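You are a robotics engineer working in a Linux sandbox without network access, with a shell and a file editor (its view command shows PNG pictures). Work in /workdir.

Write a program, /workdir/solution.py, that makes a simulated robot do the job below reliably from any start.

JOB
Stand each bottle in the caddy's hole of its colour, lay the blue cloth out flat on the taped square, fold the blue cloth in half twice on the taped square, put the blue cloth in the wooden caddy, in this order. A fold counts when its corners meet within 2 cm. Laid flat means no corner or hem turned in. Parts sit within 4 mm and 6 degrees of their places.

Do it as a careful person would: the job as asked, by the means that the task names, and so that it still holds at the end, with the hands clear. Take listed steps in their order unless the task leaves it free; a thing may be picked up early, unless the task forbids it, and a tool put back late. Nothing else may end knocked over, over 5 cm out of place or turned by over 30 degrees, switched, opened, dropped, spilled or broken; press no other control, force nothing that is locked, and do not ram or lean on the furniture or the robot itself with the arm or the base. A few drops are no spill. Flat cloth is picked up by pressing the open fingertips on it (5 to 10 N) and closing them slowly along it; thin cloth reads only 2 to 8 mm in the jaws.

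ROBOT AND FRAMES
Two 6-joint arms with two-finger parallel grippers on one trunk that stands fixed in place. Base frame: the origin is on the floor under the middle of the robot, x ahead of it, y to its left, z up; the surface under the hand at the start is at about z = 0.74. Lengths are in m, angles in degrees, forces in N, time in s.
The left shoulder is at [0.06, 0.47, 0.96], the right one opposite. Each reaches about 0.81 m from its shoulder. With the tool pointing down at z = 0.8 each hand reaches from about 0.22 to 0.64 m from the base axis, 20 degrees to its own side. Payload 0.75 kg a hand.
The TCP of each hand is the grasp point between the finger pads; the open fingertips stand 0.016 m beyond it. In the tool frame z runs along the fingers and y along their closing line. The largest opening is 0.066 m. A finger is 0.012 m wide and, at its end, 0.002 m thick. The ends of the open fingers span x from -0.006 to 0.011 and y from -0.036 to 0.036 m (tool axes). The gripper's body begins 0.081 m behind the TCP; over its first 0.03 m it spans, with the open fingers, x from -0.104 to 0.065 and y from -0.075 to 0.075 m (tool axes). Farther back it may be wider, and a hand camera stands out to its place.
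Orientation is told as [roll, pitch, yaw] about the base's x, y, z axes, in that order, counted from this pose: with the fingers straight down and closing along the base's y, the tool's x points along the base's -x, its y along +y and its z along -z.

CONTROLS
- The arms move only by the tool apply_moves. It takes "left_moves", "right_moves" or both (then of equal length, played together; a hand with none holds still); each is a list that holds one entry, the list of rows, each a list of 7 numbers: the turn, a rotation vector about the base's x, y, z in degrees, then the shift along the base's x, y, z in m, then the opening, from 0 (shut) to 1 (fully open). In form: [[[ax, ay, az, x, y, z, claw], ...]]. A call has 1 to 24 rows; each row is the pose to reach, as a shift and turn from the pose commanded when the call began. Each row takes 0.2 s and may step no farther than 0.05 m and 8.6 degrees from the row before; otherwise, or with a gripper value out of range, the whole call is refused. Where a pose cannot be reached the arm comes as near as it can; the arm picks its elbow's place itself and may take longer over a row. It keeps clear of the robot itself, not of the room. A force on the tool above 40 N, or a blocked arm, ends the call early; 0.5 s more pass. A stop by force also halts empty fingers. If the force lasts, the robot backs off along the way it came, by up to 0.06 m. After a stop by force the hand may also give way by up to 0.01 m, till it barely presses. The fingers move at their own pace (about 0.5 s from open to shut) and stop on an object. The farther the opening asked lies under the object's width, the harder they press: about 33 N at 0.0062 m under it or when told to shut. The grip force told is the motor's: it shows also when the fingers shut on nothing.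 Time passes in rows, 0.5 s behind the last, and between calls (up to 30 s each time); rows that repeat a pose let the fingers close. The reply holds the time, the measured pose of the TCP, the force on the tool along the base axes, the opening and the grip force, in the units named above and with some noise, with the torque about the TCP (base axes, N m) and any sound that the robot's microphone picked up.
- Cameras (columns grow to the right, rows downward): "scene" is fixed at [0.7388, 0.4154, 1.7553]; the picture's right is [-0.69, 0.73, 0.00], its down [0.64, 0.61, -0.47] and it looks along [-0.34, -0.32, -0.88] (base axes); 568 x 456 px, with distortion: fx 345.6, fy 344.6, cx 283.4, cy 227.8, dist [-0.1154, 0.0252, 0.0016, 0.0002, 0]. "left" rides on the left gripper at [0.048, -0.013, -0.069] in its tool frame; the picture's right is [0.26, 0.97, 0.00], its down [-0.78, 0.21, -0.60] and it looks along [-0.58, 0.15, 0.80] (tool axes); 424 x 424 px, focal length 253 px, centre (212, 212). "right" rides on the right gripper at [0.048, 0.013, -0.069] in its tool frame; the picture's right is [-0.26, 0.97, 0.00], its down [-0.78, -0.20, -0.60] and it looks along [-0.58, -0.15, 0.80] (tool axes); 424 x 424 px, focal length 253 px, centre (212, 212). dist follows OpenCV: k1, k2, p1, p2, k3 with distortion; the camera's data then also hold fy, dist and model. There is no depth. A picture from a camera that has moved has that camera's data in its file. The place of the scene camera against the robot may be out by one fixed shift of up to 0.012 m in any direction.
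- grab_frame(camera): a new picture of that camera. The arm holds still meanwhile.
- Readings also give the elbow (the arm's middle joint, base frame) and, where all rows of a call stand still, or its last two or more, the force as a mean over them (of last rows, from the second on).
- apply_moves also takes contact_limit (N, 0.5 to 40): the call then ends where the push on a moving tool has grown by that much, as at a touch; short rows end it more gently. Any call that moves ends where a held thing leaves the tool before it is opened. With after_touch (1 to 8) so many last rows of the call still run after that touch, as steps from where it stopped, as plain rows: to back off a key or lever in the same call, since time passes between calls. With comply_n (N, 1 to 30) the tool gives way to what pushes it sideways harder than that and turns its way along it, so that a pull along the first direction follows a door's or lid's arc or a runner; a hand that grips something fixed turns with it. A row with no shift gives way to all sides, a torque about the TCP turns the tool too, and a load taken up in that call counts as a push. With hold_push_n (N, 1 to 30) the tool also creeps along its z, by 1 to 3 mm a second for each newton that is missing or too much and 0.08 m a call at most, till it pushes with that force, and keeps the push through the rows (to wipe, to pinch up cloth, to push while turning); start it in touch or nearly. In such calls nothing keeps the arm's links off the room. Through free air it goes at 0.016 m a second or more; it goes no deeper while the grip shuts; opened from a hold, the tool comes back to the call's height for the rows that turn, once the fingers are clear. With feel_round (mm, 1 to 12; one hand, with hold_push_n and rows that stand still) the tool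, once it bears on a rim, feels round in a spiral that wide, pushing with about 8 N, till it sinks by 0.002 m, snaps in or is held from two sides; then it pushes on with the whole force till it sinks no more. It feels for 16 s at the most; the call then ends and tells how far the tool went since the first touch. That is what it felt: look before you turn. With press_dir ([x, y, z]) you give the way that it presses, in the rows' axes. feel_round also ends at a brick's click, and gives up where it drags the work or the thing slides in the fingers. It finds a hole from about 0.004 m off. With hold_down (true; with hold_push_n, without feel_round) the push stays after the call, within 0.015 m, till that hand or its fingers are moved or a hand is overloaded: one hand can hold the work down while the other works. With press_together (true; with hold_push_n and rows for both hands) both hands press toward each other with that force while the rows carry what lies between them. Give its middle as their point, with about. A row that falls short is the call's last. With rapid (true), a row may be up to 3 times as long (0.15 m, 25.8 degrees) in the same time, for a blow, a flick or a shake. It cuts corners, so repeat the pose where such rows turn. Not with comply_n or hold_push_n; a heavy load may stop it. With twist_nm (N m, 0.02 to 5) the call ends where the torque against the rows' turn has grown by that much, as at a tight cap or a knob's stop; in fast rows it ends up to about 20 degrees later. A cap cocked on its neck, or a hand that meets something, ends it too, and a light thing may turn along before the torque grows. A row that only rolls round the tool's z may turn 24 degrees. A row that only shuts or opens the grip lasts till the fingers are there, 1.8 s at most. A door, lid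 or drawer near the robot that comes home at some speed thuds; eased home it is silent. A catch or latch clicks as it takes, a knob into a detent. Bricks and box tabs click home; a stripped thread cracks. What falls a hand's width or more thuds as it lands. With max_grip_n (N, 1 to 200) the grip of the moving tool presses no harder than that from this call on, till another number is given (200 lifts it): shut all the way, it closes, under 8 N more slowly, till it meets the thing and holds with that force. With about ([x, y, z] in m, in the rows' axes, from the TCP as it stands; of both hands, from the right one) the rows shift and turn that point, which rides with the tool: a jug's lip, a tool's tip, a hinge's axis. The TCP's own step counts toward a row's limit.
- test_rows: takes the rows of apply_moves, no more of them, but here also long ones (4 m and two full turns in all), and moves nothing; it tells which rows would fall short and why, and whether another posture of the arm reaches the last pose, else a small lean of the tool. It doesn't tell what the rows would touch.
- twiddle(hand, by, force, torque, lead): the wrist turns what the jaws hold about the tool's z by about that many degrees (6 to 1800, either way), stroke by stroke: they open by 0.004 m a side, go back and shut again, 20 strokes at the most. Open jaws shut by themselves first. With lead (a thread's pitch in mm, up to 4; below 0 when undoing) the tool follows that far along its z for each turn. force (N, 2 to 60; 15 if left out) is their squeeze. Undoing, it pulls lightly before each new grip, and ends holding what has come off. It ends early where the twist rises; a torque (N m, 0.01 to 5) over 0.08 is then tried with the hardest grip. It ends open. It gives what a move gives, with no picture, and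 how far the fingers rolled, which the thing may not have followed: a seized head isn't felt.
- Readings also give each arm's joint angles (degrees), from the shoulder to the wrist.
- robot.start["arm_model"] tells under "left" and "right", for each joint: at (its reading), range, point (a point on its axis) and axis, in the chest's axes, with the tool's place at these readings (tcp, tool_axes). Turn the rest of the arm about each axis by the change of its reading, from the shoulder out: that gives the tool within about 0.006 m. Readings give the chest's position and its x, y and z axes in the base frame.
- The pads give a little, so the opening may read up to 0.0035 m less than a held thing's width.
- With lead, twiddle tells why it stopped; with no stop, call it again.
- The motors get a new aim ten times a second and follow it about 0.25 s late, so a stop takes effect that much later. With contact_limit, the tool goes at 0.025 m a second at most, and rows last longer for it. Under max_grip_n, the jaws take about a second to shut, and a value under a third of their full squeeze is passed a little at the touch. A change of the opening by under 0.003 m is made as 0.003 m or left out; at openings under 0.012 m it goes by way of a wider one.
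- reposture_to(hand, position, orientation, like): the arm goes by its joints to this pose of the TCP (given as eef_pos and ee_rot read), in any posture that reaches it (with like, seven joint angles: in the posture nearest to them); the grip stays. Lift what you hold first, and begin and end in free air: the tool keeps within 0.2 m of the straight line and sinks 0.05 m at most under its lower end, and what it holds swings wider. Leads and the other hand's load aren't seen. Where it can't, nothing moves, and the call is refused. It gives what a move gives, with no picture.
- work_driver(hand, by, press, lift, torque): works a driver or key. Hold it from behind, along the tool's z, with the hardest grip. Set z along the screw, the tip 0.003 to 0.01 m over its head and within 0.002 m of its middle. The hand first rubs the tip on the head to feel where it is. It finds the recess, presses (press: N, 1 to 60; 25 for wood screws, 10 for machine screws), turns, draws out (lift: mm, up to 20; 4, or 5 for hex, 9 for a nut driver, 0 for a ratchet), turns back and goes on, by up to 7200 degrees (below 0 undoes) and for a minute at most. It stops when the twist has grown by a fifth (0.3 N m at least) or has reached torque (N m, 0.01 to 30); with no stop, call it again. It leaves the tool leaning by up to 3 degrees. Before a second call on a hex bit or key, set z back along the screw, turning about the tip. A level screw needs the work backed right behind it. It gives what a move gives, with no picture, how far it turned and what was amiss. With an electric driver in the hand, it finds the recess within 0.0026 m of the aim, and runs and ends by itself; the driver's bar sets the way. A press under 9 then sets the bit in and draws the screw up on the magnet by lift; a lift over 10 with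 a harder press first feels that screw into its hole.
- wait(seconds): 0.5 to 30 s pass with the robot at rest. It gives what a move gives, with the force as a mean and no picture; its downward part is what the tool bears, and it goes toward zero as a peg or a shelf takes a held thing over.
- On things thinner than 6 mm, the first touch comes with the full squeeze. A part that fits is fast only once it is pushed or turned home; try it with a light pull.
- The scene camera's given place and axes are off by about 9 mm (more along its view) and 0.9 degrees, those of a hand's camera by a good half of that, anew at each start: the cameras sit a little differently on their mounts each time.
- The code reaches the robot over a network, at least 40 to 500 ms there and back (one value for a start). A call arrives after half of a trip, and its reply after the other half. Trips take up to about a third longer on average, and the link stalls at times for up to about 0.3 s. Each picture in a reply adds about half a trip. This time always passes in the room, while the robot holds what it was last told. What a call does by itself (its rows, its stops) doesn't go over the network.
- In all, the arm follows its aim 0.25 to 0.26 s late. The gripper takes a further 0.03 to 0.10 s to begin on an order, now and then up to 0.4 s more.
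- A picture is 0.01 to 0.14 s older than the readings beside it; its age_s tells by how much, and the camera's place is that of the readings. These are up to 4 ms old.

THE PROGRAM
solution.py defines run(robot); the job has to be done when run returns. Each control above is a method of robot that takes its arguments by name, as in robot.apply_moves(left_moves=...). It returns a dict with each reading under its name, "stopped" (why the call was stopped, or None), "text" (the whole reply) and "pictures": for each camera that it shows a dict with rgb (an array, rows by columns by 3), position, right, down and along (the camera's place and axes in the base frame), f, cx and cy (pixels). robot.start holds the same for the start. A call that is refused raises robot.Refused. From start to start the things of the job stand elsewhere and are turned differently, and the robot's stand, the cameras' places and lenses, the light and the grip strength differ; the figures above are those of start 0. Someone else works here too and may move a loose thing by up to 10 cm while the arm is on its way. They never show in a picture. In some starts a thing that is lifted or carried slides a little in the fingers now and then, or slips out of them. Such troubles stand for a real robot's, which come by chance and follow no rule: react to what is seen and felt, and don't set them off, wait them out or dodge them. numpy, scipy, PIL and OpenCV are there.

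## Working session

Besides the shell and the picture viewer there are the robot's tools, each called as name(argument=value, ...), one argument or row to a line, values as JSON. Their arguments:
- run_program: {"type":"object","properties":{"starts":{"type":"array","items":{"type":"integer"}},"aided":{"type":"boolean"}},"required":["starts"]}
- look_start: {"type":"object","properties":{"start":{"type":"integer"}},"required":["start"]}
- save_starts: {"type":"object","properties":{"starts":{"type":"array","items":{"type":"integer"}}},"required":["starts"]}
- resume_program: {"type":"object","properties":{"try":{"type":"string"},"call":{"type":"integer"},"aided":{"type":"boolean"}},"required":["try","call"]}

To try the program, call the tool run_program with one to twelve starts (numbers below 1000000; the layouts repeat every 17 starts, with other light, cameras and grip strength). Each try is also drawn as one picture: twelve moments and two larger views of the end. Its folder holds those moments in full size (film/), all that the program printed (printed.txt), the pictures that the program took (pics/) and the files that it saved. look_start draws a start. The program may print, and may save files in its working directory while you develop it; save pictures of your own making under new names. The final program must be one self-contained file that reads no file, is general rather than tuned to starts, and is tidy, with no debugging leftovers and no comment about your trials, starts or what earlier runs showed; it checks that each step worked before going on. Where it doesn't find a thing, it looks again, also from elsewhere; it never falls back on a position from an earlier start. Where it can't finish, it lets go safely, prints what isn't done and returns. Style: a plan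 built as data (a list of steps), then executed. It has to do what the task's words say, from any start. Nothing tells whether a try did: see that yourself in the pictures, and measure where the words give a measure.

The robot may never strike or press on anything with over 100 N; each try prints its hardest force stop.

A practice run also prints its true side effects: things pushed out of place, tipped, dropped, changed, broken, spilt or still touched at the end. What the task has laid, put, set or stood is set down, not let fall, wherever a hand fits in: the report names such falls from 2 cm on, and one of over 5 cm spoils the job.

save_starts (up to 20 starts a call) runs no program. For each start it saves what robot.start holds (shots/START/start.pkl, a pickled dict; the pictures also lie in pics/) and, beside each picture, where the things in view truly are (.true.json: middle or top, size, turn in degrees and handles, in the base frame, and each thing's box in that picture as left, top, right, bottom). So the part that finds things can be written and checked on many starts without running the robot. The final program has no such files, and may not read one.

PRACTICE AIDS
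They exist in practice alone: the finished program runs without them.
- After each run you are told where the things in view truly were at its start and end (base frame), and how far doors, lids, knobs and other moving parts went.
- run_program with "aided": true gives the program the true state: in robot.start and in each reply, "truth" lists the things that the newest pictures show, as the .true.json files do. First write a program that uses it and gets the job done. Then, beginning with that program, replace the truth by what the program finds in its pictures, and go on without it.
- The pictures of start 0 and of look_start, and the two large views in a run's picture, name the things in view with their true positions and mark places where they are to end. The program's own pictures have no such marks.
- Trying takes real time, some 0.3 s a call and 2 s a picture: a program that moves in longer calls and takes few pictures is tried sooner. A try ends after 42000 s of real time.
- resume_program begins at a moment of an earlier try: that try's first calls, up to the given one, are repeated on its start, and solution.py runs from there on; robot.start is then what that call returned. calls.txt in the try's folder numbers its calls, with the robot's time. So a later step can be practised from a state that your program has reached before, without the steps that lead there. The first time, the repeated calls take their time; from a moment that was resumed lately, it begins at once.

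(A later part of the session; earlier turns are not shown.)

```bash
cd /workdir/dev; wc -l *.py | tail -100 | awk '{printf "%s %s; ", $1, $2}'; echo; cat m5_cloth.py
```

```text
73 e15.py; 121 e16.py; 22 e2.py; 67 e5.py; 30 e6.py; 16 e7.py; 10 e8.py; 8 e9.py; 6 ed.py; 34 kin.py; 102 lib0.py; 720 m1_core.py; 329 m2_see_bottles.py; 129 m3_see_cloth.py; 273 m4_bottles.py; 595 m5_cloth.py; 67 m6_plan.py; 80 mock.py; 111 r1.py; 33 r10.py; 7 r1a.py; 44 r2.py; 113 r3.py; 36 r4.py; 130 r5.py; 28 r6.py; 45 r7.py; 12 rq.py; 15 sheet.py; 16 t1.py; 18 t10.py; 23 t11.py; 4 t12.py; 10 t13.py; 22 t14.py; 29 t15.py; 15 t16.py; 16 t17.py; 13 t18.py; 31 t19.py; 23 t2.py; 8 t20.py; 8 t21.py; 10 t22.py; 11 t23.py; 12 t24.py; 22 t25.py; 6 t26.py; 15 t27.py; 11 t28.py; 45 t29.py; 53 t3.py; 19 t30.py; 21 t31.py; 15 t32.py; 16 t33.py; 11 t34.py; 9 t35.py; 16 t36.py; 21 t4.py; 10 t40.py; 12 t41.py; 14 t42.py; 17 t43.py; 15 t44.py; 16 t45.py; 18 t5.py; 24 t50.py; 19 t51.py; 12 t52.py; 19 t53.py; 22 t54.py; 19 t55.py; 15 t56.py; 18 t57.py; 20 t58.py; 24 t59.py; 91 t6.py; 10 t60.py; 17 t61.py; 8 t62.py; 12 t63.py; 8 t64.py; 15 t65.py; 17 t66.py; 18 t67.py; 16 t68.py; 41 t7.py; 25 t70.py; 23 t71.py; 25 t72.py; 25 t73.py; 15 t74.py; 26 t75.py; 12 t76.py; 18 t77.py; 31 t8.py; 19 t9.py; 66 x0.py; 5041 total; 
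# ---------------------------------------------------------------- handling the cloth

HOVER, HANG = 0.09, 0.37
PRESS, FIRM_PRESS, CLOTH_GRIP, LAYER = 7.0, 15.0, 16.0, 0.002
LEANS = (0, 8, 16, 24, 32, -8, -16)
# A pinch leaves a crease, and a creased corner curls: so the cloth is taken this far from its corners.
OFF_CORNER, HEM_BITE, TIP_BITE = 0.035, 0.028, 0.03
# A ridge is pinched up that far from the cloth's edge and that wide; the later ones are tried after a miss.
RIDGES = ((0.02, 0.039), (0.028, 0.046), (0.02, 0.054))
DOUBLE_RIDGES = ((0.02, 0.062), (0.02, 0.066), (0.02, 0.058))
# The first fold is laid down turned by so much, so that both arms reach the second.
FOLD_HEADING = -22.0
# Where the left hand goes to look for the cloth, and the right hand likewise: place and heading.
SEARCH = (((-0.05, 0.3), 0), ((-0.05, 0.12), -30), ((-0.08, 0.5), 40))


class Miss(Trouble):
    """A pinch has not caught the cloth as it should."""


def overlooking(hand):
    return to([-0.08, SIDE[hand] * 0.21, TABLE + 0.35], tool(-SIDE[hand] * 90, 10), 1.0)


def tilted(R, way, degrees):
    """The axes R with the wrist swung toward the heading way."""
    return exp_rot(np.radians(degrees) * np.r_[along(way + 90), 0]) @ R


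class Pinch:
    """Where and how a hand presses its open fingertips down, inset from a place on the cloth's edge."""

    def __init__(self, arm, edge, outward, inset, opening, yaw, lean, layers):
        self.arm, self.hand, self.edge, self.outward, self.inset = arm, arm.name, edge, outward, inset
        self.opening, self.yaw, self.lean, self.layers = opening, yaw, lean, layers
        self.R, self.vertex, self.berth = tool(yaw, lean), None, 0.0
        # How hard it presses, how far the hand follows the outer finger, and how thick the catch may read.
        self.force, self.sweep, self.most = PRESS, 0.0, JAW
        # The opening down to which it presses so, and how far the fingertips rise before they shut.
        self.narrow, self.rise = 0.013, 0.0

    @property
    def place(self):
        return self.edge - self.inset * self.outward

    @cached_property
    def shape(self):
        return hand_shape(at(self.place), self.R, self.opening)

    @property
    def awkwardness(self):
        return abs(self.lean) / 20 + max(0.0, abs(wrap(self.yaw - self.arm.facing(self.place))) - 100) / 40


class EdgePinch(Pinch):
    """One fingertip on the table beside the cloth's edge, the other bite inside it. sense: which finger is outside."""

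    def __init__(self, arm, edge, outward, bite, sense, lean, layers=1, vertex=None, margin=0.02):
        opening = min(JAW, bite + margin)
        super().__init__(arm, edge, outward, bite - opening / 2, opening, heading(outward) - 90 * sense, lean, layers)
        self.R, self.bite, self.vertex = tilted(self.R, heading(outward), 1 + layers), bite, vertex


class RidgePinch(Pinch):
    """Both fingertips on the cloth, on either side of a line that is to become a fold."""

    def __init__(self, arm, edge, outward, ridge, yaw, lean, layers=1):
        super().__init__(arm, edge, outward, *ridge, yaw, lean, layers)
        self.berth = 0.02
        if layers > 1:
            # Fingers that shut while they press would drag the upper layer over the lower one.
            self.narrow, self.rise, self.most = 0.024, 0.005, 0.007


def easiest(pinches):
    if not pinches:
        raise Trouble("the cloth is out of reach")
    return min(pinches, key=lambda pinch: pinch.awkwardness)


class Carry:
    """The hands that hold the cloth, moved as one. way: the heading across the held edge or ridge."""

    def __init__(self, arms, way, stretch=0.0):
        self.middle, self.way = np.mean([arm.aim[0][:2] for arm in arms], 0), way
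        self.holds = {}
        for arm in arms:
            offset = np.r_[arm.aim[0][:2] - self.middle, 0]
            self.holds[arm.name] = offset + stretch / 2 * unit(offset), arm.aim[1]

    def leg(self, middle, height, way, tilt=0.0, step=0.025):
        turn = exp_rot(np.radians(way - self.way) * UP)
        return leg(step, **{hand: to(at(middle, height) + turn @ offset, tilted(turn @ R, way, tilt))
                            for hand, (offset, R) in self.holds.items()})

    def hoist(self, height, goal, way, tilt=0.0):
        """The legs that lift the cloth till it hangs free, and swing it round to a place."""
        shares = np.linspace(0, 1, 5)
        return [self.leg(self.middle, 0.5 * height, self.way),
                *(self.leg(self.middle + s * (goal - self.middle), height, self.way + s * (way - self.way), s * tilt) for s in shares),
                leg(rows=2, **{hand: to() for hand in self.holds})]


class Cloth:
    """Both hands' work on the cloth."""

    def __init__(self, rig, bottles):
        self.rig, self.bottles, self.arms = rig, bottles, rig.arms
        self.chance = np.random.default_rng(0)
        self.chance = np.random.default_rng(START)  #dev
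        self.seen, self.seen_at, self.flat_sides = None, None, CLOTH
        # In a row: pinches that caught nothing, spreads, and spreads that came out nearly flat.
        self.misses, self.spreads, self.near_misses = 0, 0, 0

    @property
    def leniency(self):
        """How much more than at first a result may be off, once the work has gone on for long."""
        return 0.006 * max(0.0, self.rig.time / 1000 - 1.8)

    # Looking.

    def outline(self):
        """The cloth on and around the square, seen anew if a hand has moved since."""
        if self.seen_at != self.rig.moves:
            self.move(leg(**{hand: overlooking(hand) for hand in HANDS}), leg(rows=2, left=to(), right=to()))
            self.seen, self.seen_at = Outline([self.rig.look(hand) for hand in HANDS]), self.rig.moves
            report_cloth(self.seen)  #dev
        return self.seen

    def find(self):
        """The cloth wherever it lies."""
        heap = Outline([self.rig.look("scene")], (0.05, 0.0), 0.65)
        for place, yaw in SEARCH:
            if heap.area > HEAP_AREA:
                break
            self.move(leg(**{h: to(at(np.array(place) * [1, SIDE[h]], 0.35), tool(SIDE[h] * yaw), 1.0) for h in HANDS}),
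                      leg(left=to(), right=to()))
            heap = max((Outline([self.rig.look(h)], (0.05, 0.0), 0.65) for h in HANDS), key=lambda found: found.area)
        if heap.area < HEAP_AREA:
            raise Trouble("the blue cloth is not to be seen")
        return heap

    def aim_anew(self, pinch):
        """Corrects a pinch by a look from close above."""
        near = Outline([self.rig.look(pinch.hand)], pinch.place, 0.16)
        SPY.log[-1]["tag"] = "hover"  #dev
        if pinch.vertex is not None:
            shifts = [v.place - pinch.vertex.place for v in near.vertices if v.outward @ pinch.vertex.outward > 0.8]
            shift = min(shifts, key=np.linalg.norm, default=np.ones(2))
            if np.linalg.norm(shift) < 0.018:
                pinch.edge = pinch.edge + shift
                say("   vertex shift", pinch.hand, np.round(shift * 1000, 1))  #dev
                return
        steps = np.arange(0.025, -0.025, -0.001)
        inside = [step for step in steps if near.found and near.depth(pinch.edge + step * pinch.outward) > 0]
        say("   edge shift", pinch.hand, np.round(inside[:1], 3))  #dev
        if not inside or inside[0] == steps[0]:
            raise Trouble("the cloth's edge is not where it was")
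        pinch.edge = pinch.edge + inside[0] * pinch.outward

    # Pinching.

    def feasible(self, pinches):
        """Those of the pinches that the arm can make clear of the caddy and its bottles."""
        return [pinch for pinch in pinches if pinch.place[0] > TABLE_EDGE + 0.02 and self.is_clear(pinch.shape)
                and all(pinch.arm.reaches(at(pinch.place, height), pinch.R) for height in (0, 0.04))]

    def edge_pinches(self, hand, edge, outward, bite, sense, **more):
        return self.feasible(EdgePinch(self.arms[hand], edge, outward, bite, sense, lean, **more) for lean in LEANS)

    def is_clear(self, shape):
        caddy, low = self.bottles.caddy, shape[shape[:, 2] < TABLE + RIM + 0.008, :2]
        return self.bottles.clearance(shape) > 0.012 and not (caddy.covers(low, 0.008) & ~caddy.in_tray(low, -0.008)).any()

    def holds(self, hand):
        return self.arms[hand].claw < 0.01 and self.arms[hand].opening > 0.0004

    def check_holds(self, hands):
        if not all(self.holds(hand) for hand in hands):
            raise Trouble("the cloth is not in the fingers")

    def approach(self, *pinches):
        """Goes over the places to pinch and looks at them again."""
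        self.move(leg(**{p.hand: to(at(p.place + p.berth * p.outward, HOVER), p.R, 1.0) for p in pinches}),
                  leg(**{p.hand: to() for p in pinches}))
        for pinch in pinches:
            self.aim_anew(pinch)

    def move(self, *legs, free=True, **options):
        """Plays the legs with cloth in the fingers, and goes on where the robot takes its settling for a loss."""
        paths = self.rig.route(legs)
        for _ in range(4):
            try:
                return self.rig.follow(paths, free, **options)
            except Stopped as stop:
                if "left the tool" not in str(stop):
                    raise
            gaps = sum(cdist([self.arms[hand].aim[0]], [waypoint[0] for waypoint in path])[0] for hand, path in paths.items())
            paths = {hand: path[-1 - gaps[::-1].argmin():] for hand, path in paths.items()}
        raise Trouble("the cloth keeps slipping")

    def take(self, *pinches):
        """Presses the open fingertips down, shuts them slowly and lifts a little."""
        hands = [pinch.hand for pinch in pinches]

        def goals(height=0.0, shut=0.0, push=None):
            floors = {p: p.layers * LAYER / 2 + CADDY_FLOOR * self.bottles.caddy.in_tray(p.place) for p in pinches}
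            return {p.hand: to(at(p.place - p.sweep * shut * p.opening / 2 * p.outward, floors[p] + height), p.R,
                               (1 - shut) * p.opening / JAW, push[p.hand] if push else 0.0) for p in pinches}

        self.misses += 1
        self.move(leg(0.03, **goals(0.02)), leg(0.01, **goals(0.007)))
        self.rig.settle(hands, 0.0015)
        self.move(leg(**goals()), free=False)
        push = self.rig.press({p.hand: p.force for p in pinches})
        start = {p.hand: (p.arm.pose()[0], p.arm.force[2]) for p in pinches}  #dev
        stage = lambda tag: TUNE["pics"] and pinches[0].layers in (2, 4) and [self.rig.look(p.hand, tag) for p in pinches]  #dev
        stage("pressed")  #dev
        narrow, rise = 1 - pinches[0].narrow / pinches[0].opening, pinches[0].rise
        self.move(leg(rows=5, **goals(0.0, narrow, push)), free=False, max_grip_n=200)
        light = {p.hand: push[p.hand] * PRESS / p.force for p in pinches}
        stage("narrow")  #dev
        for _ in range(3 if rise else 0):
            self.move(leg(rows=2, **goals(rise, narrow)))
            say("   risen", [np.round((p.arm.pose()[0] - at(p.place)) * 1000, 1).tolist() for p in pinches], [p.arm.force[2] for p in pinches])  #dev
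            if all(p.arm.pose()[0][2] > p.arm.aim[0][2] - rise / 3 for p in pinches):
                break
        rise and stage("risen")  #dev
        for share in (0.0, 0.0) if rise else (1.0, 0.5, 0.0):
            shut = goals(rise, 1.0, {hand: share * light[hand] for hand in hands})
            self.move(leg(**shut), leg(rows=2, **shut), free=False, max_grip_n=CLOTH_GRIP)
            if all(p.arm.opening < 0.003 + p.layers * LAYER for p in pinches):
                break
            say("   reshut", [p.arm.opening for p in pinches])  #dev
        for p in pinches:  #dev
            say("   shut", p.hand, "lean", p.lean, "op", round(p.arm.opening * 1000, 1), "grip", p.arm.grip, "off", np.round((start[p.hand][0] - at(p.place)) * 1000, 1), "slid", np.round((p.arm.pose()[0] - start[p.hand][0])[:2] * 1000, 1), "F", start[p.hand][1], p.arm.force[2])  #dev
        stage("shut")  #dev
        if not all(self.holds(p.hand) and p.arm.opening < p.most for p in pinches):
            self.move(leg(rows=2, **goals(rise, narrow)), leg(rows=3, **goals(0.0, narrow, light)), leg(rows=5, **goals(push=light)),
                      leg(**goals(push=light)), leg(0.015, **goals(0.03)), free=False)
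            raise Miss("the fingers have not caught the cloth")
        self.move(leg(0.012, rows=2, **{h: to(at(self.arms[h].pose()[0], 0.026), claw=0.0) for h in hands}))
        for pinch in pinches:  #dev
            TUNE["pics"] and (self.rig.look(pinch.hand, "up"), report_hold(pinch))  #dev
        self.check_holds(hands)
        self.misses = 0

    def let_go(self, hands):
        """Opens the fingers a little and draws them off the cloth, the way they point."""
        def drawn(back, rise, more):
            return {h: to(self.arms[h].aim[0] - back * self.arms[h].pose()[1][:, 2] + rise * UP,
                          claw=(self.arms[h].opening + more) / JAW) for h in hands}

        say("   set", cloth_mm(), spread_of(), "tilt", [np.round(np.degrees(np.arcsin(self.arms[h].pose()[1][:2, 2]))).tolist() for h in hands])  #dev
        self.move(leg(rows=2, **drawn(0, 0.002, 0.012)), leg(**{h: to() for h in hands}), leg(0.012, **drawn(0.035, 0.002, 0.012)),
                  leg(0.03, **drawn(0.05, 0.06, 0.028)), free=False)

    def heap_on_square(self, hand):
        """Carries the cloth that hangs from one hand to the square, and draws it out there."""
        mirror = [1, SIDE[hand]]
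        self.move(leg(0.03, **{hand: to(at(self.arms[hand].aim[0], 0.3))}), leg(**{OTHER[hand]: resting(OTHER[hand])}),
                  leg(**{hand: to(at(np.array([-0.1, -0.05]) * mirror, 0.27), tool(-45 * SIDE[hand]))}),
                  leg(0.035, **{hand: to(at(np.array([0.03, 0.05]) * mirror, 0.05))}),
< truncated lines 266-354 >
...) + cost / 2 + self.chance.random(), pinch)
                   for vertex in sorted(outline.vertices, key=lambda v: v.unlike_corner)[:5]
                   for hand in HANDS for cost, pinch in self.tip_pinches(hand, vertex)]
        return min(options, key=lambda option: option[0], default=(0, None))[1]

    def second_hold(self, holder, outline):
        """Where the free hand takes the trailing cloth, and how long the trail is."""
        p, R = holder.pose()
        length = np.linalg.norm(outline.points - p[:2], axis=1).max() if outline.found else 0.0
        options = []
        for vertex in outline.vertices:
            span, flaw = dist(vertex.place, p[:2]), min(vertex.unlike_corner, 4.0) / 2
            dislike = flaw + 60 * (length - span)
            if length > 0.29:
                dislike = min(dislike + 1.5, 2 * flaw + 60 * max(0.0, span - 0.265) + 100 * max(0.0, 0.21 - span))
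            if dislike < 6:
                options += [(dislike + cost / 3, pinch) for cost, pinch in self.tip_pinches(OTHER[holder.name], vertex)
                            if cdist(pinch.shape, hand_shape(p, R)).min() > 0.035]
        if not options:
            raise Trouble("the trailing cloth shows no tip to take")
        return min(options, key=lambda option: option[0])[1], length

    def open_up(self, held):
        """Passes the cloth from hand to hand by its lowest tip till both hold it far apart, and lays it out."""
        say("OPEN UP", held.hand, np.round(held.edge, 3), round(held.vertex.unlike_corner, 1))  #dev
        self.move(leg(**{OTHER[held.hand]: resting(OTHER[held.hand])}))
        self.approach(held)
        self.take(held)
        for passes in range(4):
            second, length = self.second_hold(held.arm, self.trail(held.hand))
            report_hold(held); say("TRAIL", round(length, 3), (np.round(second.edge, 3), round(dist(second.edge, held.arm.pose()[0][:2]), 3), round(second.vertex.angle), round(second.vertex.unlike_corner, 1)))  #dev
            self.approach(second)
            try:
                self.take(second)
            except Miss:
                say("   second hold missed")  #dev
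                if self.misses > 1 or passes == 3:
                    raise
                self.move(leg(0.03, **{second.hand: to(at(second.place, HOVER))}))
                continue
            if length > 0.24 or passes == 3:
                break
            self.let_go([held.hand])
            held = second
        carry = self.hang_taut(dict.fromkeys(HANDS, tool(0)), 0.36)
        self.move(*self.draw_in(carry, 0.25, 0.0, 0.04, 0), carry.leg([0.11, 0], 0.03, 0), free=False)
        self.let_go(HANDS)

    def hang_taut(self, axes, widest):
        """Lets the cloth hang between both hands beyond the table's edge, and draws them apart till it is taut."""
        arms = self.arms
        left, right = (arms[h].pose()[0][:2] for h in HANDS)
        width, turn, goal = dist(left, right) - 0.01, wrap(heading(left - right) - 90), np.array([TABLE_EDGE - 0.025, 0.0])

        def pair(middle, height, share=1.0):
            goals = {}
            for h in HANDS:
                p = at(middle + SIDE[h] * width / 2 * along(90 + (1 - share) * turn), height)
                spin = arms[h].yaw_of(at(goal), axes[h]) - arms[h].yaw_of(*arms[h].aim)
                goals[h] = to(p, between((*arms[h].aim, 0, 0), (p, axes[h], 0, 0), [share], spin)[0][1])
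            return goals

        self.move(leg(0.03, **pair((left + right) / 2, 0.14, 0.0)), leg(**pair((left + right) / 4 + 0.3 * goal, 0.24, 0.5)),
                  leg(**pair(0.6 * goal, 0.3)), leg(**pair(goal, 0.29)))
        while width < widest:
            self.check_holds(HANDS)
            width += 0.012
            self.move(leg(rows=2, **pair(goal, 0.29)), free=False)
            reached = dist(*(arms[h].pose()[0] for h in HANDS))
            say("   stretch", round(width, 3), round(reached, 3), [arms[h].force.tolist() for h in HANDS], [arms[h].opening for h in HANDS])  #dev
            if reached < width - 0.009:
                return Carry(arms.values(), 0, reached - 0.001 - width)
        return Carry(arms.values(), 0)

    def hem_pinches(self, left, right, outward):
        """The best two pinches for the hem between two corners, with how little they are liked; or None."""
        options = []
        for hand, corner, other in (("left", left, right), ("right", right, left)):
            inward = unit(other.place - corner.place)
            sense = 1 if wrap(heading(outward) - heading(inward)) > 0 else -1
            options.append(self.edge_pinches(hand, corner.place + OFF_CORNER * inward, outward, HEM_BITE, sense))
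        pairs = [(sum(abs(pinch.lean - 16) / 30 for pinch in pair), pair) for pair in product(*options)
                 if cdist(pair[0].shape, pair[1].shape).min() > 0.045]
        return min(pairs, key=lambda option: option[0], default=None)

    def best_hem(self, outline):
        """The two pinches for the likeliest hem that the hands can take, or None."""
        options = []
        for doubt, first, second in sorted(outline.hems(), key=lambda hem: hem[0])[:6]:
            outward = along(heading(second.place - first.place) - 90)
            best = self.hem_pinches(*sorted((first, second), key=lambda vertex: -vertex.place[1]), outward)
            say("  hem", round(doubt, 1), np.round(first.place, 3), np.round(second.place, 3), best and (round(best[0], 1), [p.lean for p in best[1]]))  #dev
            if best:
                options.append((doubt + best[0] / 2 + (1 + self.spreads) * self.chance.random(), best[1]))
        return min(options, key=lambda option: option[0], default=(0, None))[1]

    def spread(self, pair):
        """Takes the cloth by the ends of one hem and lays it out."""
        pair[0].force = pair[1].force = self.chance.choice(TUNE["hem_forces"])  #dev
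        say("SPREAD", round(OFF_CORNER * 1000), "bite", pair[0].bite, "sense", round(wrap(pair[0].yaw - heading(pair[0].outward)) / -90), "force", pair[0].force, [np.round(p.edge, 3) for p in pair])  #dev
        self.approach(*pair)
        self.take(*pair)
        carry = self.hang_taut({p.hand: tool(-90 * SIDE[p.hand], max(p.lean, 8)) for p in pair}, 0.277 - 2 * OFF_CORNER)
        depth = np.clip(CLOTH.sum() - dist(*(arm.pose()[0] for arm in self.arms.values())) - 2 * OFF_CORNER, *CLOTH)
        end = depth - CLOTH.mean() / 2 - pair[0].bite - 0.005
        self.move(*self.draw_in(carry, 0.25, 0.0, 0.045, 25), carry.leg([end - 0.008, 0], 0.045, 0, 25, 0.02),
                  carry.leg([end, 0], 0.035, 0, 25, 0.012), free=False)
        self.let_go(HANDS)

    def is_flat(self):
        outline, slack = self.outline(), 0.007 + 0.001 * min(self.near_misses, 3) + self.leniency / 3
        slack += TUNE["loose"] / 4  #dev
        flat = outline.found and outline.is_spread(slack) and outline.gaps.max() < 0.005 + slack and outline.is_on_square()
        if flat:
            self.flat_sides = outline.sides
        return flat

    def flatten(self):
        """Does the next thing toward a cloth that lies flat on the square."""
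        outline = self.outline()
        if outline.area < HEAP_AREA or np.abs(outline.centre).max() > SQUARE_HALF.min():
            return self.fetch()
        self.near_misses += outline.is_spread(0.015)
        hem = (self.spreads < 4 or outline.is_spread(0.015)) and outline.area > 0.42 * CLOTH.prod() and self.best_hem(outline)
        self.spreads = self.spreads + 1 if hem else 0
        if hem:
            return self.spread(hem)
        held = self.first_hold(outline)
        return self.open_up(held) if held else self.fetch()

    # Folding: the line of the fold is pinched up and lifted, so that the two halves hang together.

    def first_fold_place(self):
        """Where the middle of the halved cloth is to lie: on the square, and within the right arm's reach."""
        place, arm = np.array([-0.055, -0.022]), self.arms["right"]
        beyond = arm.overreach(at(place + 0.044 * along(FOLD_HEADING)), tool(FOLD_HEADING, -8)) + 0.004
        return place - np.clip(beyond, 0.0, 0.03) * along(arm.facing(place))

    def fold_once(self):
        say("FOLD 1", "Q"); SPY.fold_at = SPY.n  #dev
        outline, ridge = self.outline(), RIDGES[self.misses % len(RIDGES)]
        near_right, far_right, far_left, near_left = outline.box
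        left, right = (near_left + far_left) / 2, (near_right + far_right) / 2
        across = unit(left - right)
        pair = (RidgePinch(self.arms["left"], left, across, ridge, heading(-across), 16),
                RidgePinch(self.arms["right"], right, -across, ridge, heading(across), 16))
        self.approach(*pair)
        self.take(*pair)
        self.spreads = self.near_misses = 0
        carry, length = Carry(self.arms.values(), heading(across) - 90, 0.004), (outline.sides[0] - ridge[1]) / 2
        on = np.array([TABLE_EDGE + length, -0.025])
        end = self.first_fold_place() + (outline.sides[0] / 4 - ridge[1] / 2 + 0.004) * along(FOLD_HEADING)
        self.move(*carry.hoist(0.14, np.array([TABLE_EDGE - 0.033, on[1]]), 0, 25))
        self.move(*self.draw_in(carry, length, on[1], 0.02, 25),
                  *(carry.leg(on + s * (end - on), 0.02, s * FOLD_HEADING, 25, 0.018) for s in (0.3, 0.6, 0.94)),
                  carry.leg(end, 0.008, FOLD_HEADING, 25, 0.008), free=False)
        self.let_go(HANDS)

    def is_folded(self, outline, parts, slack):
        """Whether the outline is that of the flat cloth divided into parts; layers that do not meet make it larger."""
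        if not outline.found:
            return False
        slack += self.leniency
        slack += TUNE["loose"]  #dev
        excess = np.sort(outline.sides) - np.sort(self.flat_sides / parts)
        say("   excess", parts, np.round(excess * 1000, 1), "fill", round(outline.area / outline.sides.prod(), 3), "gaps", np.round(outline.gaps * 1000))  #dev
        return excess.sum() < slack and np.abs(excess).max() < slack + 0.004 and outline.area > 0.85 * outline.sides.prod()

    def is_halved(self):
        outline = self.outline()
        return self.is_folded(outline, [2, 1], 0.009) and (np.abs(outline.centre) < SQUARE_HALF - 0.06).all()

    def fold_twice(self):
        """The left hand pinches the two hems, the right hand the first fold; they lean apart so as not to touch."""
        outline, ridge = self.outline(), DOUBLE_RIDGES[self.misses % len(DOUBLE_RIDGES)]
        middles = (outline.box + np.roll(outline.box, 1, 0)) / 2
        ends = middles[::2] if dist(*middles[::2]) < dist(*middles[1::2]) else middles[1::2]
        hems, fold = sorted(ends, key=lambda end: end @ [1, -1])
        way = unit(fold - hems)
        trial = {k: self.chance.choice(TUNE[k]) for k in ("force", "ridge", "narrow")}  #dev
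        ridge = DOUBLE_RIDGES[(self.misses + trial["ridge"]) % len(DOUBLE_RIDGES)]  #dev
        for lean in (-8, -4, 0, 4):
            pair = (RidgePinch(self.arms["left"], hems, -way, ridge, heading(way), 30, 2),
                    RidgePinch(self.arms["right"], fold, way, ridge, heading(way), lean, 2))
            if pair[1].arm.reaches(at(pair[1].place), pair[1].R):
                break
        pair[0].force = pair[1].force = trial["force"]  #dev
        pair[0].narrow = trial["narrow"]  #dev
        say("FOLD 2", np.round(hems, 3), np.round(fold, 3), round(heading(way)), "lean", lean, "ridge", ridge, "force", trial["force"], "narrow", trial["narrow"])  #dev
        self.approach(*pair)
        self.take(*pair)
        self.move(leg(right=to(R=tool(heading(way), -10))))
        length, carry = (outline.sides.max() - ridge[1]) / 2, Carry(self.arms.values(), heading(-way) - 90, 0.004)
        self.move(*carry.hoist(length + 0.03, np.array([TABLE_EDGE - 0.033, 0.0]), 0, 25))
        self.move(*self.draw_in(carry, length, 0.0, 0.022, 25), carry.leg([-0.006, 0], 0.022, 0, 25, 0.018),
                  carry.leg([0, 0], 0.011, 0, 25, 0.008), free=False)
        self.let_go(HANDS)

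    def is_quartered(self):
        return self.is_folded(self.outline(), [2, 2], 0.007)

    # Putting it away.

    def stow(self):
        """Takes the folded cloth by its last fold and draws it over the caddy's rim into the tray."""
        say("STOW")  #dev
        near_right, far_right, far_left, near_left = self.outline().box
        edge, outward = (far_left + far_right) / 2, unit(far_right - near_right)
        TUNE["pics"] and close_up(self, near_left, "corner")  #dev
        self.move(leg(left=resting("left")))
        self.bottles.find_caddy_again()
        caddy = self.bottles.caddy
        pinch = easiest(self.edge_pinches("right", edge, outward, 0.034, -1, layers=4, margin=0.01))
        pinch = easiest(self.edge_pinches("right", edge, outward, self.chance.choice(TUNE["bite"]), -1, layers=4, margin=0.01)); say("   bite", pinch.bite)  #dev
        pinch.sweep = 1.0
        self.approach(pinch)
        self.take(pinch)
        length, way = dist(far_right, near_right) - pinch.bite, caddy.yaw - 90
        carry = Carry([pinch.arm], heading(outward))

        def station(advance, height, tilt, step=0.016):
            return carry.leg(caddy.tray + advance * along(way), height, way, tilt, step)

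        # The bend that takes the cloth, trailing on the table, to the front of the tray.
        ends = np.array([carry.middle, carry.middle + 0.07 * outward, caddy.tray - 0.33 * along(way), caddy.tray - 0.2 * along(way)])
        bend = [carry.leg(np.array([(1 - s) ** 3, 3 * s * (1 - s) ** 2, 3 * s * s * (1 - s), s ** 3]) @ ends, 0.028,
                          carry.way + (way - carry.way) * s ** 1.5, min(25, 80 * s), 0.016) for s in np.linspace(0.1, 1, 10)]
        self.move(*bend, station(-0.15, RIM + 0.033, 25))
        TUNE["pics"] and (self.rig.look("right", "hangr"), say("   hang", cloth_mm(), spread_of()))  #dev
        self.check_holds(["right"])
        self.move(station(-0.09, RIM + 0.033, 25), station(-0.03, 0.042, 25), station(length / 2 - 0.016, 0.03, 25),
                  station(length / 2 - 0.008, CADDY_FLOOR + 0.01, 25, 0.008), free=False)
        self.let_go(["right"])

    def is_stowed(self):
        """Whether the cloth lies in the tray, and is still folded as it was."""
        if self.seen_at == self.rig.moves and self.outline().area > HEAP_AREA and self.outline().is_on_square():
            return False
        caddy = self.bottles.caddy
        views = [self.bottles.look_from(caddy.tray - 0.06 * along(yaw), 0.26, yaw) for yaw in (caddy.yaw - 90, caddy.yaw + 90)]
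        outline = Outline(views, caddy.tray, 0.2, CADDY_FLOOR + LAYER)
        SPY.log[-1]["tag"], SPY.log[-2]["tag"] = "end", "end2"; say("END", cloth_mm(), spread_of(), outline.found and (np.round(outline.sides, 3), np.round(outline.gaps, 3)))  #dev
        TUNE["pics"] and outline.found and close_up(self, outline.box[2], "corner2")  #dev
        return self.is_folded(outline, [2, 2], 0.012) and caddy.in_tray(outline.points, 0.004).all()
```

```bash
cd /workdir/dev; cat e16.py; cat m6_plan.py; cat devlog.py
```

```text
def inside_look(cloth, corner, outward):
    options = [(abs(turn), p) for arm in cloth.arms.values() for turn in (0, -15, 15, -30, 30, -45, 45)
               for p in cloth.feasible([Pinch(arm, corner, along(heading(outward) + turn), 0.1, JAW, heading(outward) + turn, 30, 1)])]
    if not options:
        return say("   no inside look")
    turn, p = min(options, key=lambda o: o[0] + 10 * o[1].awkwardness)
    cloth.move(leg(**{OTHER[p.hand]: resting(OTHER[p.hand])}), leg(**{p.hand: to(at(p.place, 0.12), p.R, 1.0)}), leg(**{p.hand: to(at(p.place, 0.048))}), leg(**{p.hand: to()}))
    cloth.rig.look(p.hand, "inside"); SPY.log[-1]["corner"] = (corner, outward)
    cloth.move(leg(**{p.hand: to(at(p.place, 0.12))}))

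def iron(cloth, corner, outward, rng):
    options = [(abs(turn) / 30 + (30 - abs(lean)) / 20 + p.awkwardness - abs(lean) / 20, p)
               for arm, turn, lean in product(cloth.arms.values(), (0, -22, 22, -45, 45), (30, 20, -24, -16))
               for p in cloth.feasible([Pinch(arm, corner, outward, 0.02, 0.0, heading(lean * outward) + turn, lean, 1)])
               if arm.reaches(at(corner), p.R)]
    if not options:
        raise Trouble("no iron pose")
    p = min(options, key=lambda o: o[0])[1]
    low, hold = 0.0052 * np.sin(np.radians(abs(p.lean))), int(rng.choice([2, 2, 20]))
    ahead = 0.0045 * np.sign(p.lean) * along(p.yaw)
    def goal(inset, height, push=0.0):
        return {p.hand: to(at(corner + ahead - inset * outward, low + height), p.R, 0.0, push)}
    say("IRON", p.hand, "lean", p.lean, "turn", round(wrap(p.yaw - heading(p.lean * outward))), "hold", hold)
    cloth.move(leg(**{OTHER[p.hand]: resting(OTHER[p.hand])}), leg(**goal(0.065, 0.08)), leg(0.02, **goal(0.055, 0.0065)))
    cloth.rig.settle([p.hand], 0.003)
    cloth.move(leg(0.012, **goal(0.006, 0.006)), leg(**goal(0.006, 0.006)), free=False)
    say("   stroked", np.round((p.arm.pose()[0] - p.arm.aim[0]) * 1000, 1), p.arm.force)
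    cloth.move(leg(**goal(0.006, 0.001)), leg(rows=2, **goal(0.006, 0.001, 5)), leg(rows=hold, **goal(0.006, 0.001, 5)), free=False)
    cloth.rig.look(p.hand, "dab"); say("   dab", cloth_mm(), np.round((p.arm.pose()[0] - p.arm.aim[0]) * 1000, 1), p.arm.force)
    cloth.move(leg(0.012, **goal(0.0, 0.03)), leg(**goal(0.0, 0.1)), free=False)

def counter(cloth, corner, outward, rng):
    w, share, back = float(rng.choice([0.024, 0.034])), float(rng.choice([0.3, 0.55])), bool(rng.random() < 0.5)
    p = easiest(cloth.feasible(Pinch(arm, corner, outward, 0.006 + w / 2, w, heading(outward) - 90 * sense, lean, 1)
                               for arm, sense, lean in product(cloth.arms.values(), (1, -1), LEANS)))
    ahead = 0.0045 * np.sign(p.lean) * along(p.yaw)
    def goal(inset, height, shut=0.0, push=0.0):
        return {p.hand: to(at(p.place + ahead - inset * outward, height), p.R, (1 - shut) * w / JAW, push)}
    say("COUNTER", p.hand, "lean", p.lean, "w", w, "share", share, "back", back)
    cloth.move(leg(**{OTHER[p.hand]: resting(OTHER[p.hand])}), leg(**goal(0.016, 0.08)), leg(0.02, **goal(0.016, 0.018)))
    cloth.rig.settle([p.hand])
    cloth.move(leg(0.008, **goal(0.002, 0.005)), leg(**goal(0, 0.001)), free=False)
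    push = cloth.rig.press({p.hand: 4.0})[p.hand]
    cloth.rig.look(p.hand, "cb0"); say("   cb0", cloth_mm(), np.round((p.arm.pose()[0] - p.arm.aim[0]) * 1000, 1))
    cloth.move(leg(rows=3, **goal(0, 0.001, share, push)), leg(rows=2, **goal(0, 0.001, share, push)), free=False, max_grip_n=200)
    cloth.rig.look(p.hand, "cb1"); say("   cb1", cloth_mm(), p.arm.opening)
    shut = 0.0 if back else share
    cloth.move(leg(rows=3 if back else 1, **goal(0, 0.001, shut, push)), leg(**goal(0, 0.001, shut, push)), leg(0.015, **goal(0, 0.03, shut)), leg(**goal(0, 0.1, shut)), free=False)

def corner_state(cloth, k):
    o = cloth.outline()
    C = SPY.cloth()
    apex, outward = o.apex(k)
    i = int(np.argmin(np.linalg.norm(C[:, :2] - o.box[k], axis=1)))
    state = dict(k=k, i=i, gap=round(o.gaps[k] * 1000), back=round(float((apex - C[i, :2]) @ outward) * 1000), z=round((C[i, 2] - TABLE) * 1000))
    return state, apex, outward

def treat(cloth, rng, mishaps):
    for k in range(4):
        try:
            state, apex, outward = corner_state(cloth, k)
            say("CORNER", state)
            if state["gap"] >= 10 or state["z"] >= 9:
                inside_look(cloth, apex, outward)
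            if state["z"] >= 9 or os.environ.get("V"):
                iron(cloth, apex, outward, rng)
                state, apex, outward = corner_state(cloth, k)
                say("IRONED", state)
            if state["z"] >= 8 or os.environ.get("V"):
                counter(cloth, apex, outward, rng)
                say("COUNTERED", corner_state(cloth, k)[0])
        except mishaps as mishap:
            say("MISHAP treat", mishap)
            with suppress(*mishaps):
                cloth.rig.rest()
    SPY.save()

@harness
def run(robot):
    t0 = time.time()
    TUNE.update(pics=True, loose=0.012, force=[7.0], ridge=[0, 0, 1, 2], narrow=[0.02, 0.026])
    rig, mishaps = Rig(robot), (Trouble, robot.Refused)
    plan, rng = make_plan(rig), np.random.default_rng(START)
    bottles, cloth = plan[1].is_done.__self__, plan[2].is_done.__self__
    limit = 8400
    left = lambda: limit - (time.time() - t0)
    in_time = lambda: left() > 0
    roughly_flat = lambda: cloth.outline().found and cloth.outline().is_spread(0.012) and cloth.outline().is_on_square()
    if execute(plan[:2], mishaps, in_time):
        return
    while left() > 900:
        if execute([plan[2]._replace(is_done=roughly_flat)], mishaps, lambda: left() > 500):
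            break
        treat(cloth, rng, mishaps)
        with suppress(*mishaps):
            states = [corner_state(cloth, k)[0] for k in range(4)]
            if left() > 1500 and (any(s["gap"] >= 15 and s["z"] < 5 for s in states) or os.environ.get("V")):
                o = cloth.outline()
                near = [min(o.vertices, key=lambda v: dist(v.place, o.box[k])) for k in (3, 0)]
                for v, k in zip(near, (3, 0)):
                    v.place = o.apex(k)[0]
                best = cloth.hem_pinches(*near, along(heading(near[1].place - near[0].place) - 90))
                say("FLIP", bool(best))
                if best:
                    try:
                        cloth.spread(best[1])
                    except mishaps as mishap:
                        say("MISHAP flip", mishap); cloth.set_free()
                    if not roughly_flat():
                        continue
                    treat(cloth, rng, mishaps)
        cloth.flat_sides = cloth.outline().sides
        if execute([plan[3]._replace(builds_on_last=False, tries=2, act=lambda: cloth.fold_once() if roughly_flat() else None)], mishaps, lambda: left() > -300):
            continue
        execute([plan[4]._replace(builds_on_last=False, tries=4, act=lambda: cloth.fold_twice() if cloth.is_halved() else None)], mishaps, lambda: left() > -600)
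        if cloth.is_quartered() and (left() < 2400 or max(spread_of()) <= 20 and rng.random() < 0.5 or os.environ.get("V")):
            execute([plan[5]._replace(builds_on_last=False, tries=2, act=lambda: cloth.stow() if cloth.is_quartered() else None)], mishaps, lambda: left() > -700)
        say("AGAIN")
        if os.environ.get("V"):
            break
    rig.rest()
# ---------------------------------------------------------------- the plan

TIME_LIMIT = 3800.0


class Step(NamedTuple):
    """One part of the job. act is repeated till is_done sees its result; set_free tidies up after a mishap."""

    name: str
    is_done: Callable
    act: Callable
    set_free: Callable
    tries: int
    # Whether the step can only begin on what the one before it has left.
    builds_on_last: bool = False


def make_plan(rig):
    bottles = Bottles(rig)
    cloth = Cloth(rig, bottles)
    return [
        Step("find the taped square", rig.has_bearings, rig.get_bearings, rig.rest, 3),
        Step("stand each bottle in its hole", bottles.all_stand, bottles.stand_next, bottles.set_free, 20),
        Step("lay the cloth flat on the square", cloth.is_flat, cloth.flatten, cloth.set_free, 60),
        Step("fold the cloth in half", cloth.is_halved, cloth.fold_once, cloth.set_free, 18, True),
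        Step("fold the cloth in half again", cloth.is_quartered, cloth.fold_twice, cloth.set_free, 30, True),
        Step("put the cloth in the caddy", cloth.is_stowed, cloth.stow, cloth.set_free, 12, True),
        Step("take the hands clear", rig.is_resting, rig.rest, rig.rest, 2),
    ]


def execute(plan, mishaps, in_time):
    """Works through the plan, going back where an earlier result is lost; gives the steps left undone."""
    index, tries = 0, [0] * len(plan)
    while index < len(plan):
        step = plan[index]
        try:
            if step.is_done():
                say("DONE", step.name); SPY.save()  #dev
                index += 1
                continue
            if step.builds_on_last and not plan[index - 1].is_done():
                index -= 1
                continue
            if tries[index] >= step.tries or not in_time():
                break
            step.act()
        except mishaps as mishap:
            print(f"{step.name}: {mishap}")
            say("MISHAP", step.name, mishap)  #dev
            for _ in range(3):
                with suppress(*mishaps):
                    step.set_free()
                    break
        tries[index] += 1
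        if tries[index] > step.tries:
            break
    return plan[index:]


def run(robot):
    rig, mishaps = Rig(robot), (Trouble, robot.Refused)
    undone = execute(make_plan(rig), mishaps, lambda: rig.time < TIME_LIMIT)
    if undone:
        with suppress(*mishaps):
            rig.rest()
    print("Not done: " + "; ".join(step.name for step in undone) if undone else "All steps are done.")
# ---------------------------------------------------------------- development harness (not in the final program)
import os, pickle, re, time, traceback
np.set_printoptions(suppress=True, linewidth=200, precision=4)
START = int((re.findall(r"start(\d+)", os.getcwd()) or [0])[-1])
OUT = open("out.txt", "w") if "runs" in os.getcwd() else None
SPY = None
TUNE = dict(pics=False, loose=0.0, hem_forces=[7.0], force=[7.0], ridge=[0], bite=[0.034], narrow=[0.024])

def close_up(cloth, corner, tag):
    hand, yaw = ("left", -45) if tag == "corner" else ("right", -100)
    cloth.rig.move(leg(**{hand: to(at(corner + 0.012 * along(yaw), 0.09), tool(yaw), 1.0)}), leg(**{hand: to()}))
    cloth.rig.look(hand, tag)

def say(*a):
    print(f"[{SPY.n} t={SPY.t}]" if SPY else "", *a, file=OUT, flush=True)

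class Spy:
    def __init__(self, robot):
        global SPY
        SPY = self
        self.robot, self.start, self.Refused = robot, robot.start, robot.Refused
        self.n, self.t, self.truth, self.log, self.calls, self.tag = 0, 0, robot.start.get("truth"), [], [], ""
        self.last, self.origin, self.known, self.rig = robot.start, np.array([0.432, 0, 0]), {}, None
        self.note(robot.start)
    def note(self, r):
        if "left_eef_pos" in r: self.last, self.t = r, r["t"]
        for x in r.get("truth") or []:
            self.known[x["name"] + (" top" if "top" in x else "")] = x
            if x["name"] == "taped square": self.origin = np.array([*x["top"][:2], 0])
    def __getattr__(self, name):
        def call(**k):
            r = getattr(self.robot, name)(**k)
            self.n += 1
            self.note(r)
            self.calls.append((name, k, {a: b for a, b in r.items() if a != "pictures"}))
            if r.get("stopped"): say("STOPPED", r["stopped"])
            extra = [l for l in r.get("text", "").split("\n") if name != "grab_frame" and l and not l.startswith(("t:", "left_", "right_", "chest", "left joints", "right joints"))]
            if extra: say("   ", extra)
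            return r
        return call
    def cloth(self):
        c = self.known.get("blue cloth")
        return None if c is None else np.array(c["own_corners"]) - self.origin
    def save(self):
        pickle.dump(self.log, open("log.pkl", "wb"))
        pickle.dump(dict(start=self.start, calls=self.calls), open("calls.pkl", "wb"))

_look = Rig.look
def logged_look(self, camera, tag=""):
    view = _look(self, camera)
    if SPY:
        SPY.rig = self
        state = {k: v for k, v in view.__dict__.items() if k in ("p", "R", "focal", "centre", "lens", "tool")}
        SPY.log.append(dict(n=SPY.n, t=SPY.t, cam=camera, tag=tag or SPY.tag, jpg=cv2.imencode(".jpg", view.rgb, [cv2.IMWRITE_JPEG_QUALITY, 96, cv2.IMWRITE_JPEG_SAMPLING_FACTOR, cv2.IMWRITE_JPEG_SAMPLING_FACTOR_444])[1], view=state, clear=np.packbits(view.clear > 0.5),
                            truth=dict(SPY.known), origin=SPY.origin, hands={h: (*a.pose(), a.opening) for h, a in self.arms.items()},
                            cal=(self.calibration.errors, self.calibration.evidence, self.calibration.information.astype(np.float64), self.calibration.rough_stand)))
    return view
Rig.look = logged_look

def show(rig, tag, *hands):
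    for h in hands or HANDS:
        a = rig.arms[h]; p, R = a.pose()
        say(tag, h, "p", p, "miss mm", np.round((p - a.aim[0]) * 1000, 1), "deg", round(turn_between(R, a.aim[1]), 1), "F", a.force, "op", a.opening)

def truth_of(colour, place):
    x = SPY.known.get(colour + " squeeze bottle")
    return None if x is None or place is None else (np.round((place - (np.array(x["centre"]) - SPY.origin)[:2]) * 1000, 1).tolist(), round(x["centre"][2] - 0.794, 4), x["tilt"])

def report_bottles(b):
    c = SPY.known.get("wooden caddy")
    say("BOTTLES caddy", np.round(b.caddy.middle, 4), round(b.caddy.yaw, 1), "".join(k[0] for k in b.caddy.colours), "true", c and np.array(c["centre"]) - SPY.origin - [0.0825, 0, 0], "stood", {k: truth_of(k, b.caddy.hole(k)) for k in b.stood}, "loose", {k: truth_of(k, p) for k, p in b.loose.items()})

def cloth_mm():
    C = SPY.cloth()
    return None if C is None else np.round((C - at([0, 0])) * 1000).astype(int).tolist()

def report_cloth(o):
    SPY.log[-1]["tag"], SPY.log[-2]["tag"] = "surveyr", "surveyl"
    say("SURVEY open", SPY.known.get("blue cloth", {}).get("lies_open"), cloth_mm(), "area", round(o.area / 0.265 ** 2, 2), o.found and [np.round(np.array(x) * k).astype(int).tolist() for x, k in zip((o.sides, o.skew, o.gaps), (1000, 1, 1000))])

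def report_hold(pinch):
    C = SPY.cloth()
    say("   hold", pinch.hand, "op", round(pinch.arm.opening * 1000, 1), "grip", pinch.arm.grip, "corners at", None if C is None else np.round(np.linalg.norm(C - pinch.arm.pose()[0], axis=1) * 1000).astype(int).tolist())

def harness(body):
    def run(robot):
        spy = Spy(robot)
        t = time.time()
        try:
            body(spy)
        except Exception:
            say(traceback.format_exc()); print("EXCEPTION")
        finally:
            say("real seconds", round(time.time() - t)); spy.save()
    return run

def resumed(robot, folder, call):
    """A rig and its parts as they were at that call of an earlier try."""
    old = pickle.load(open(f"/workdir/runs/{folder}/calls.pkl", "rb"))
    log = [e for e in pickle.load(open(f"/workdir/runs/{folder}/log.pkl", "rb")) if e["n"] <= call]
    robot.start = old["start"]
    robot.known, robot.origin = dict(log[-1]["truth"]), log[-1]["origin"]
    rig = Rig(robot)
    cache = f"/workdir/tmp/cal_{folder}.pkl"
    cal = log[-1].get("cal") or (pickle.load(open(cache, "rb")) if os.path.exists(cache) else None)
    c = rig.calibration
    rig.square_found = True
    if cal:
        c.errors, c.evidence, c.information, c.rough_stand = cal
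    else:
        c.rough_stand = np.r_[-robot.origin[:2], 0]
        for hand, arm in rig.arms.items():
            rig.calibrate_mount(arm, View(old["start"]["pictures"][hand]))
    reply = robot.wait(seconds=0.5)
    for arm in rig.arms.values():
        arm.read(reply); arm.resume(); arm.claw = min(1.0, arm.opening / JAW)
        if cal: arm.mount_known, arm.calibrations = True, 3
    if not cal:
        rig.get_bearings()
        pickle.dump((c.errors, c.evidence, c.information, c.rough_stand), open(cache, "wb"))
    bottles = Bottles(rig)
    bottles.caddy = Caddy((np.array(robot.known["wooden caddy"]["centre"]) - robot.origin)[:2] - [0.0825, 0], 0.0, ["black", "teal", "violet", "white"])
    bottles.stood = set(COLOURS)
    return rig, bottles, Cloth(rig, bottles)

def spread_of(C=None):
    C = SPY.cloth() if C is None else C
    D = cdist(C, C) * 1000
    return np.round(D[np.triu_indices(4, 1)]).astype(int).tolist()
```

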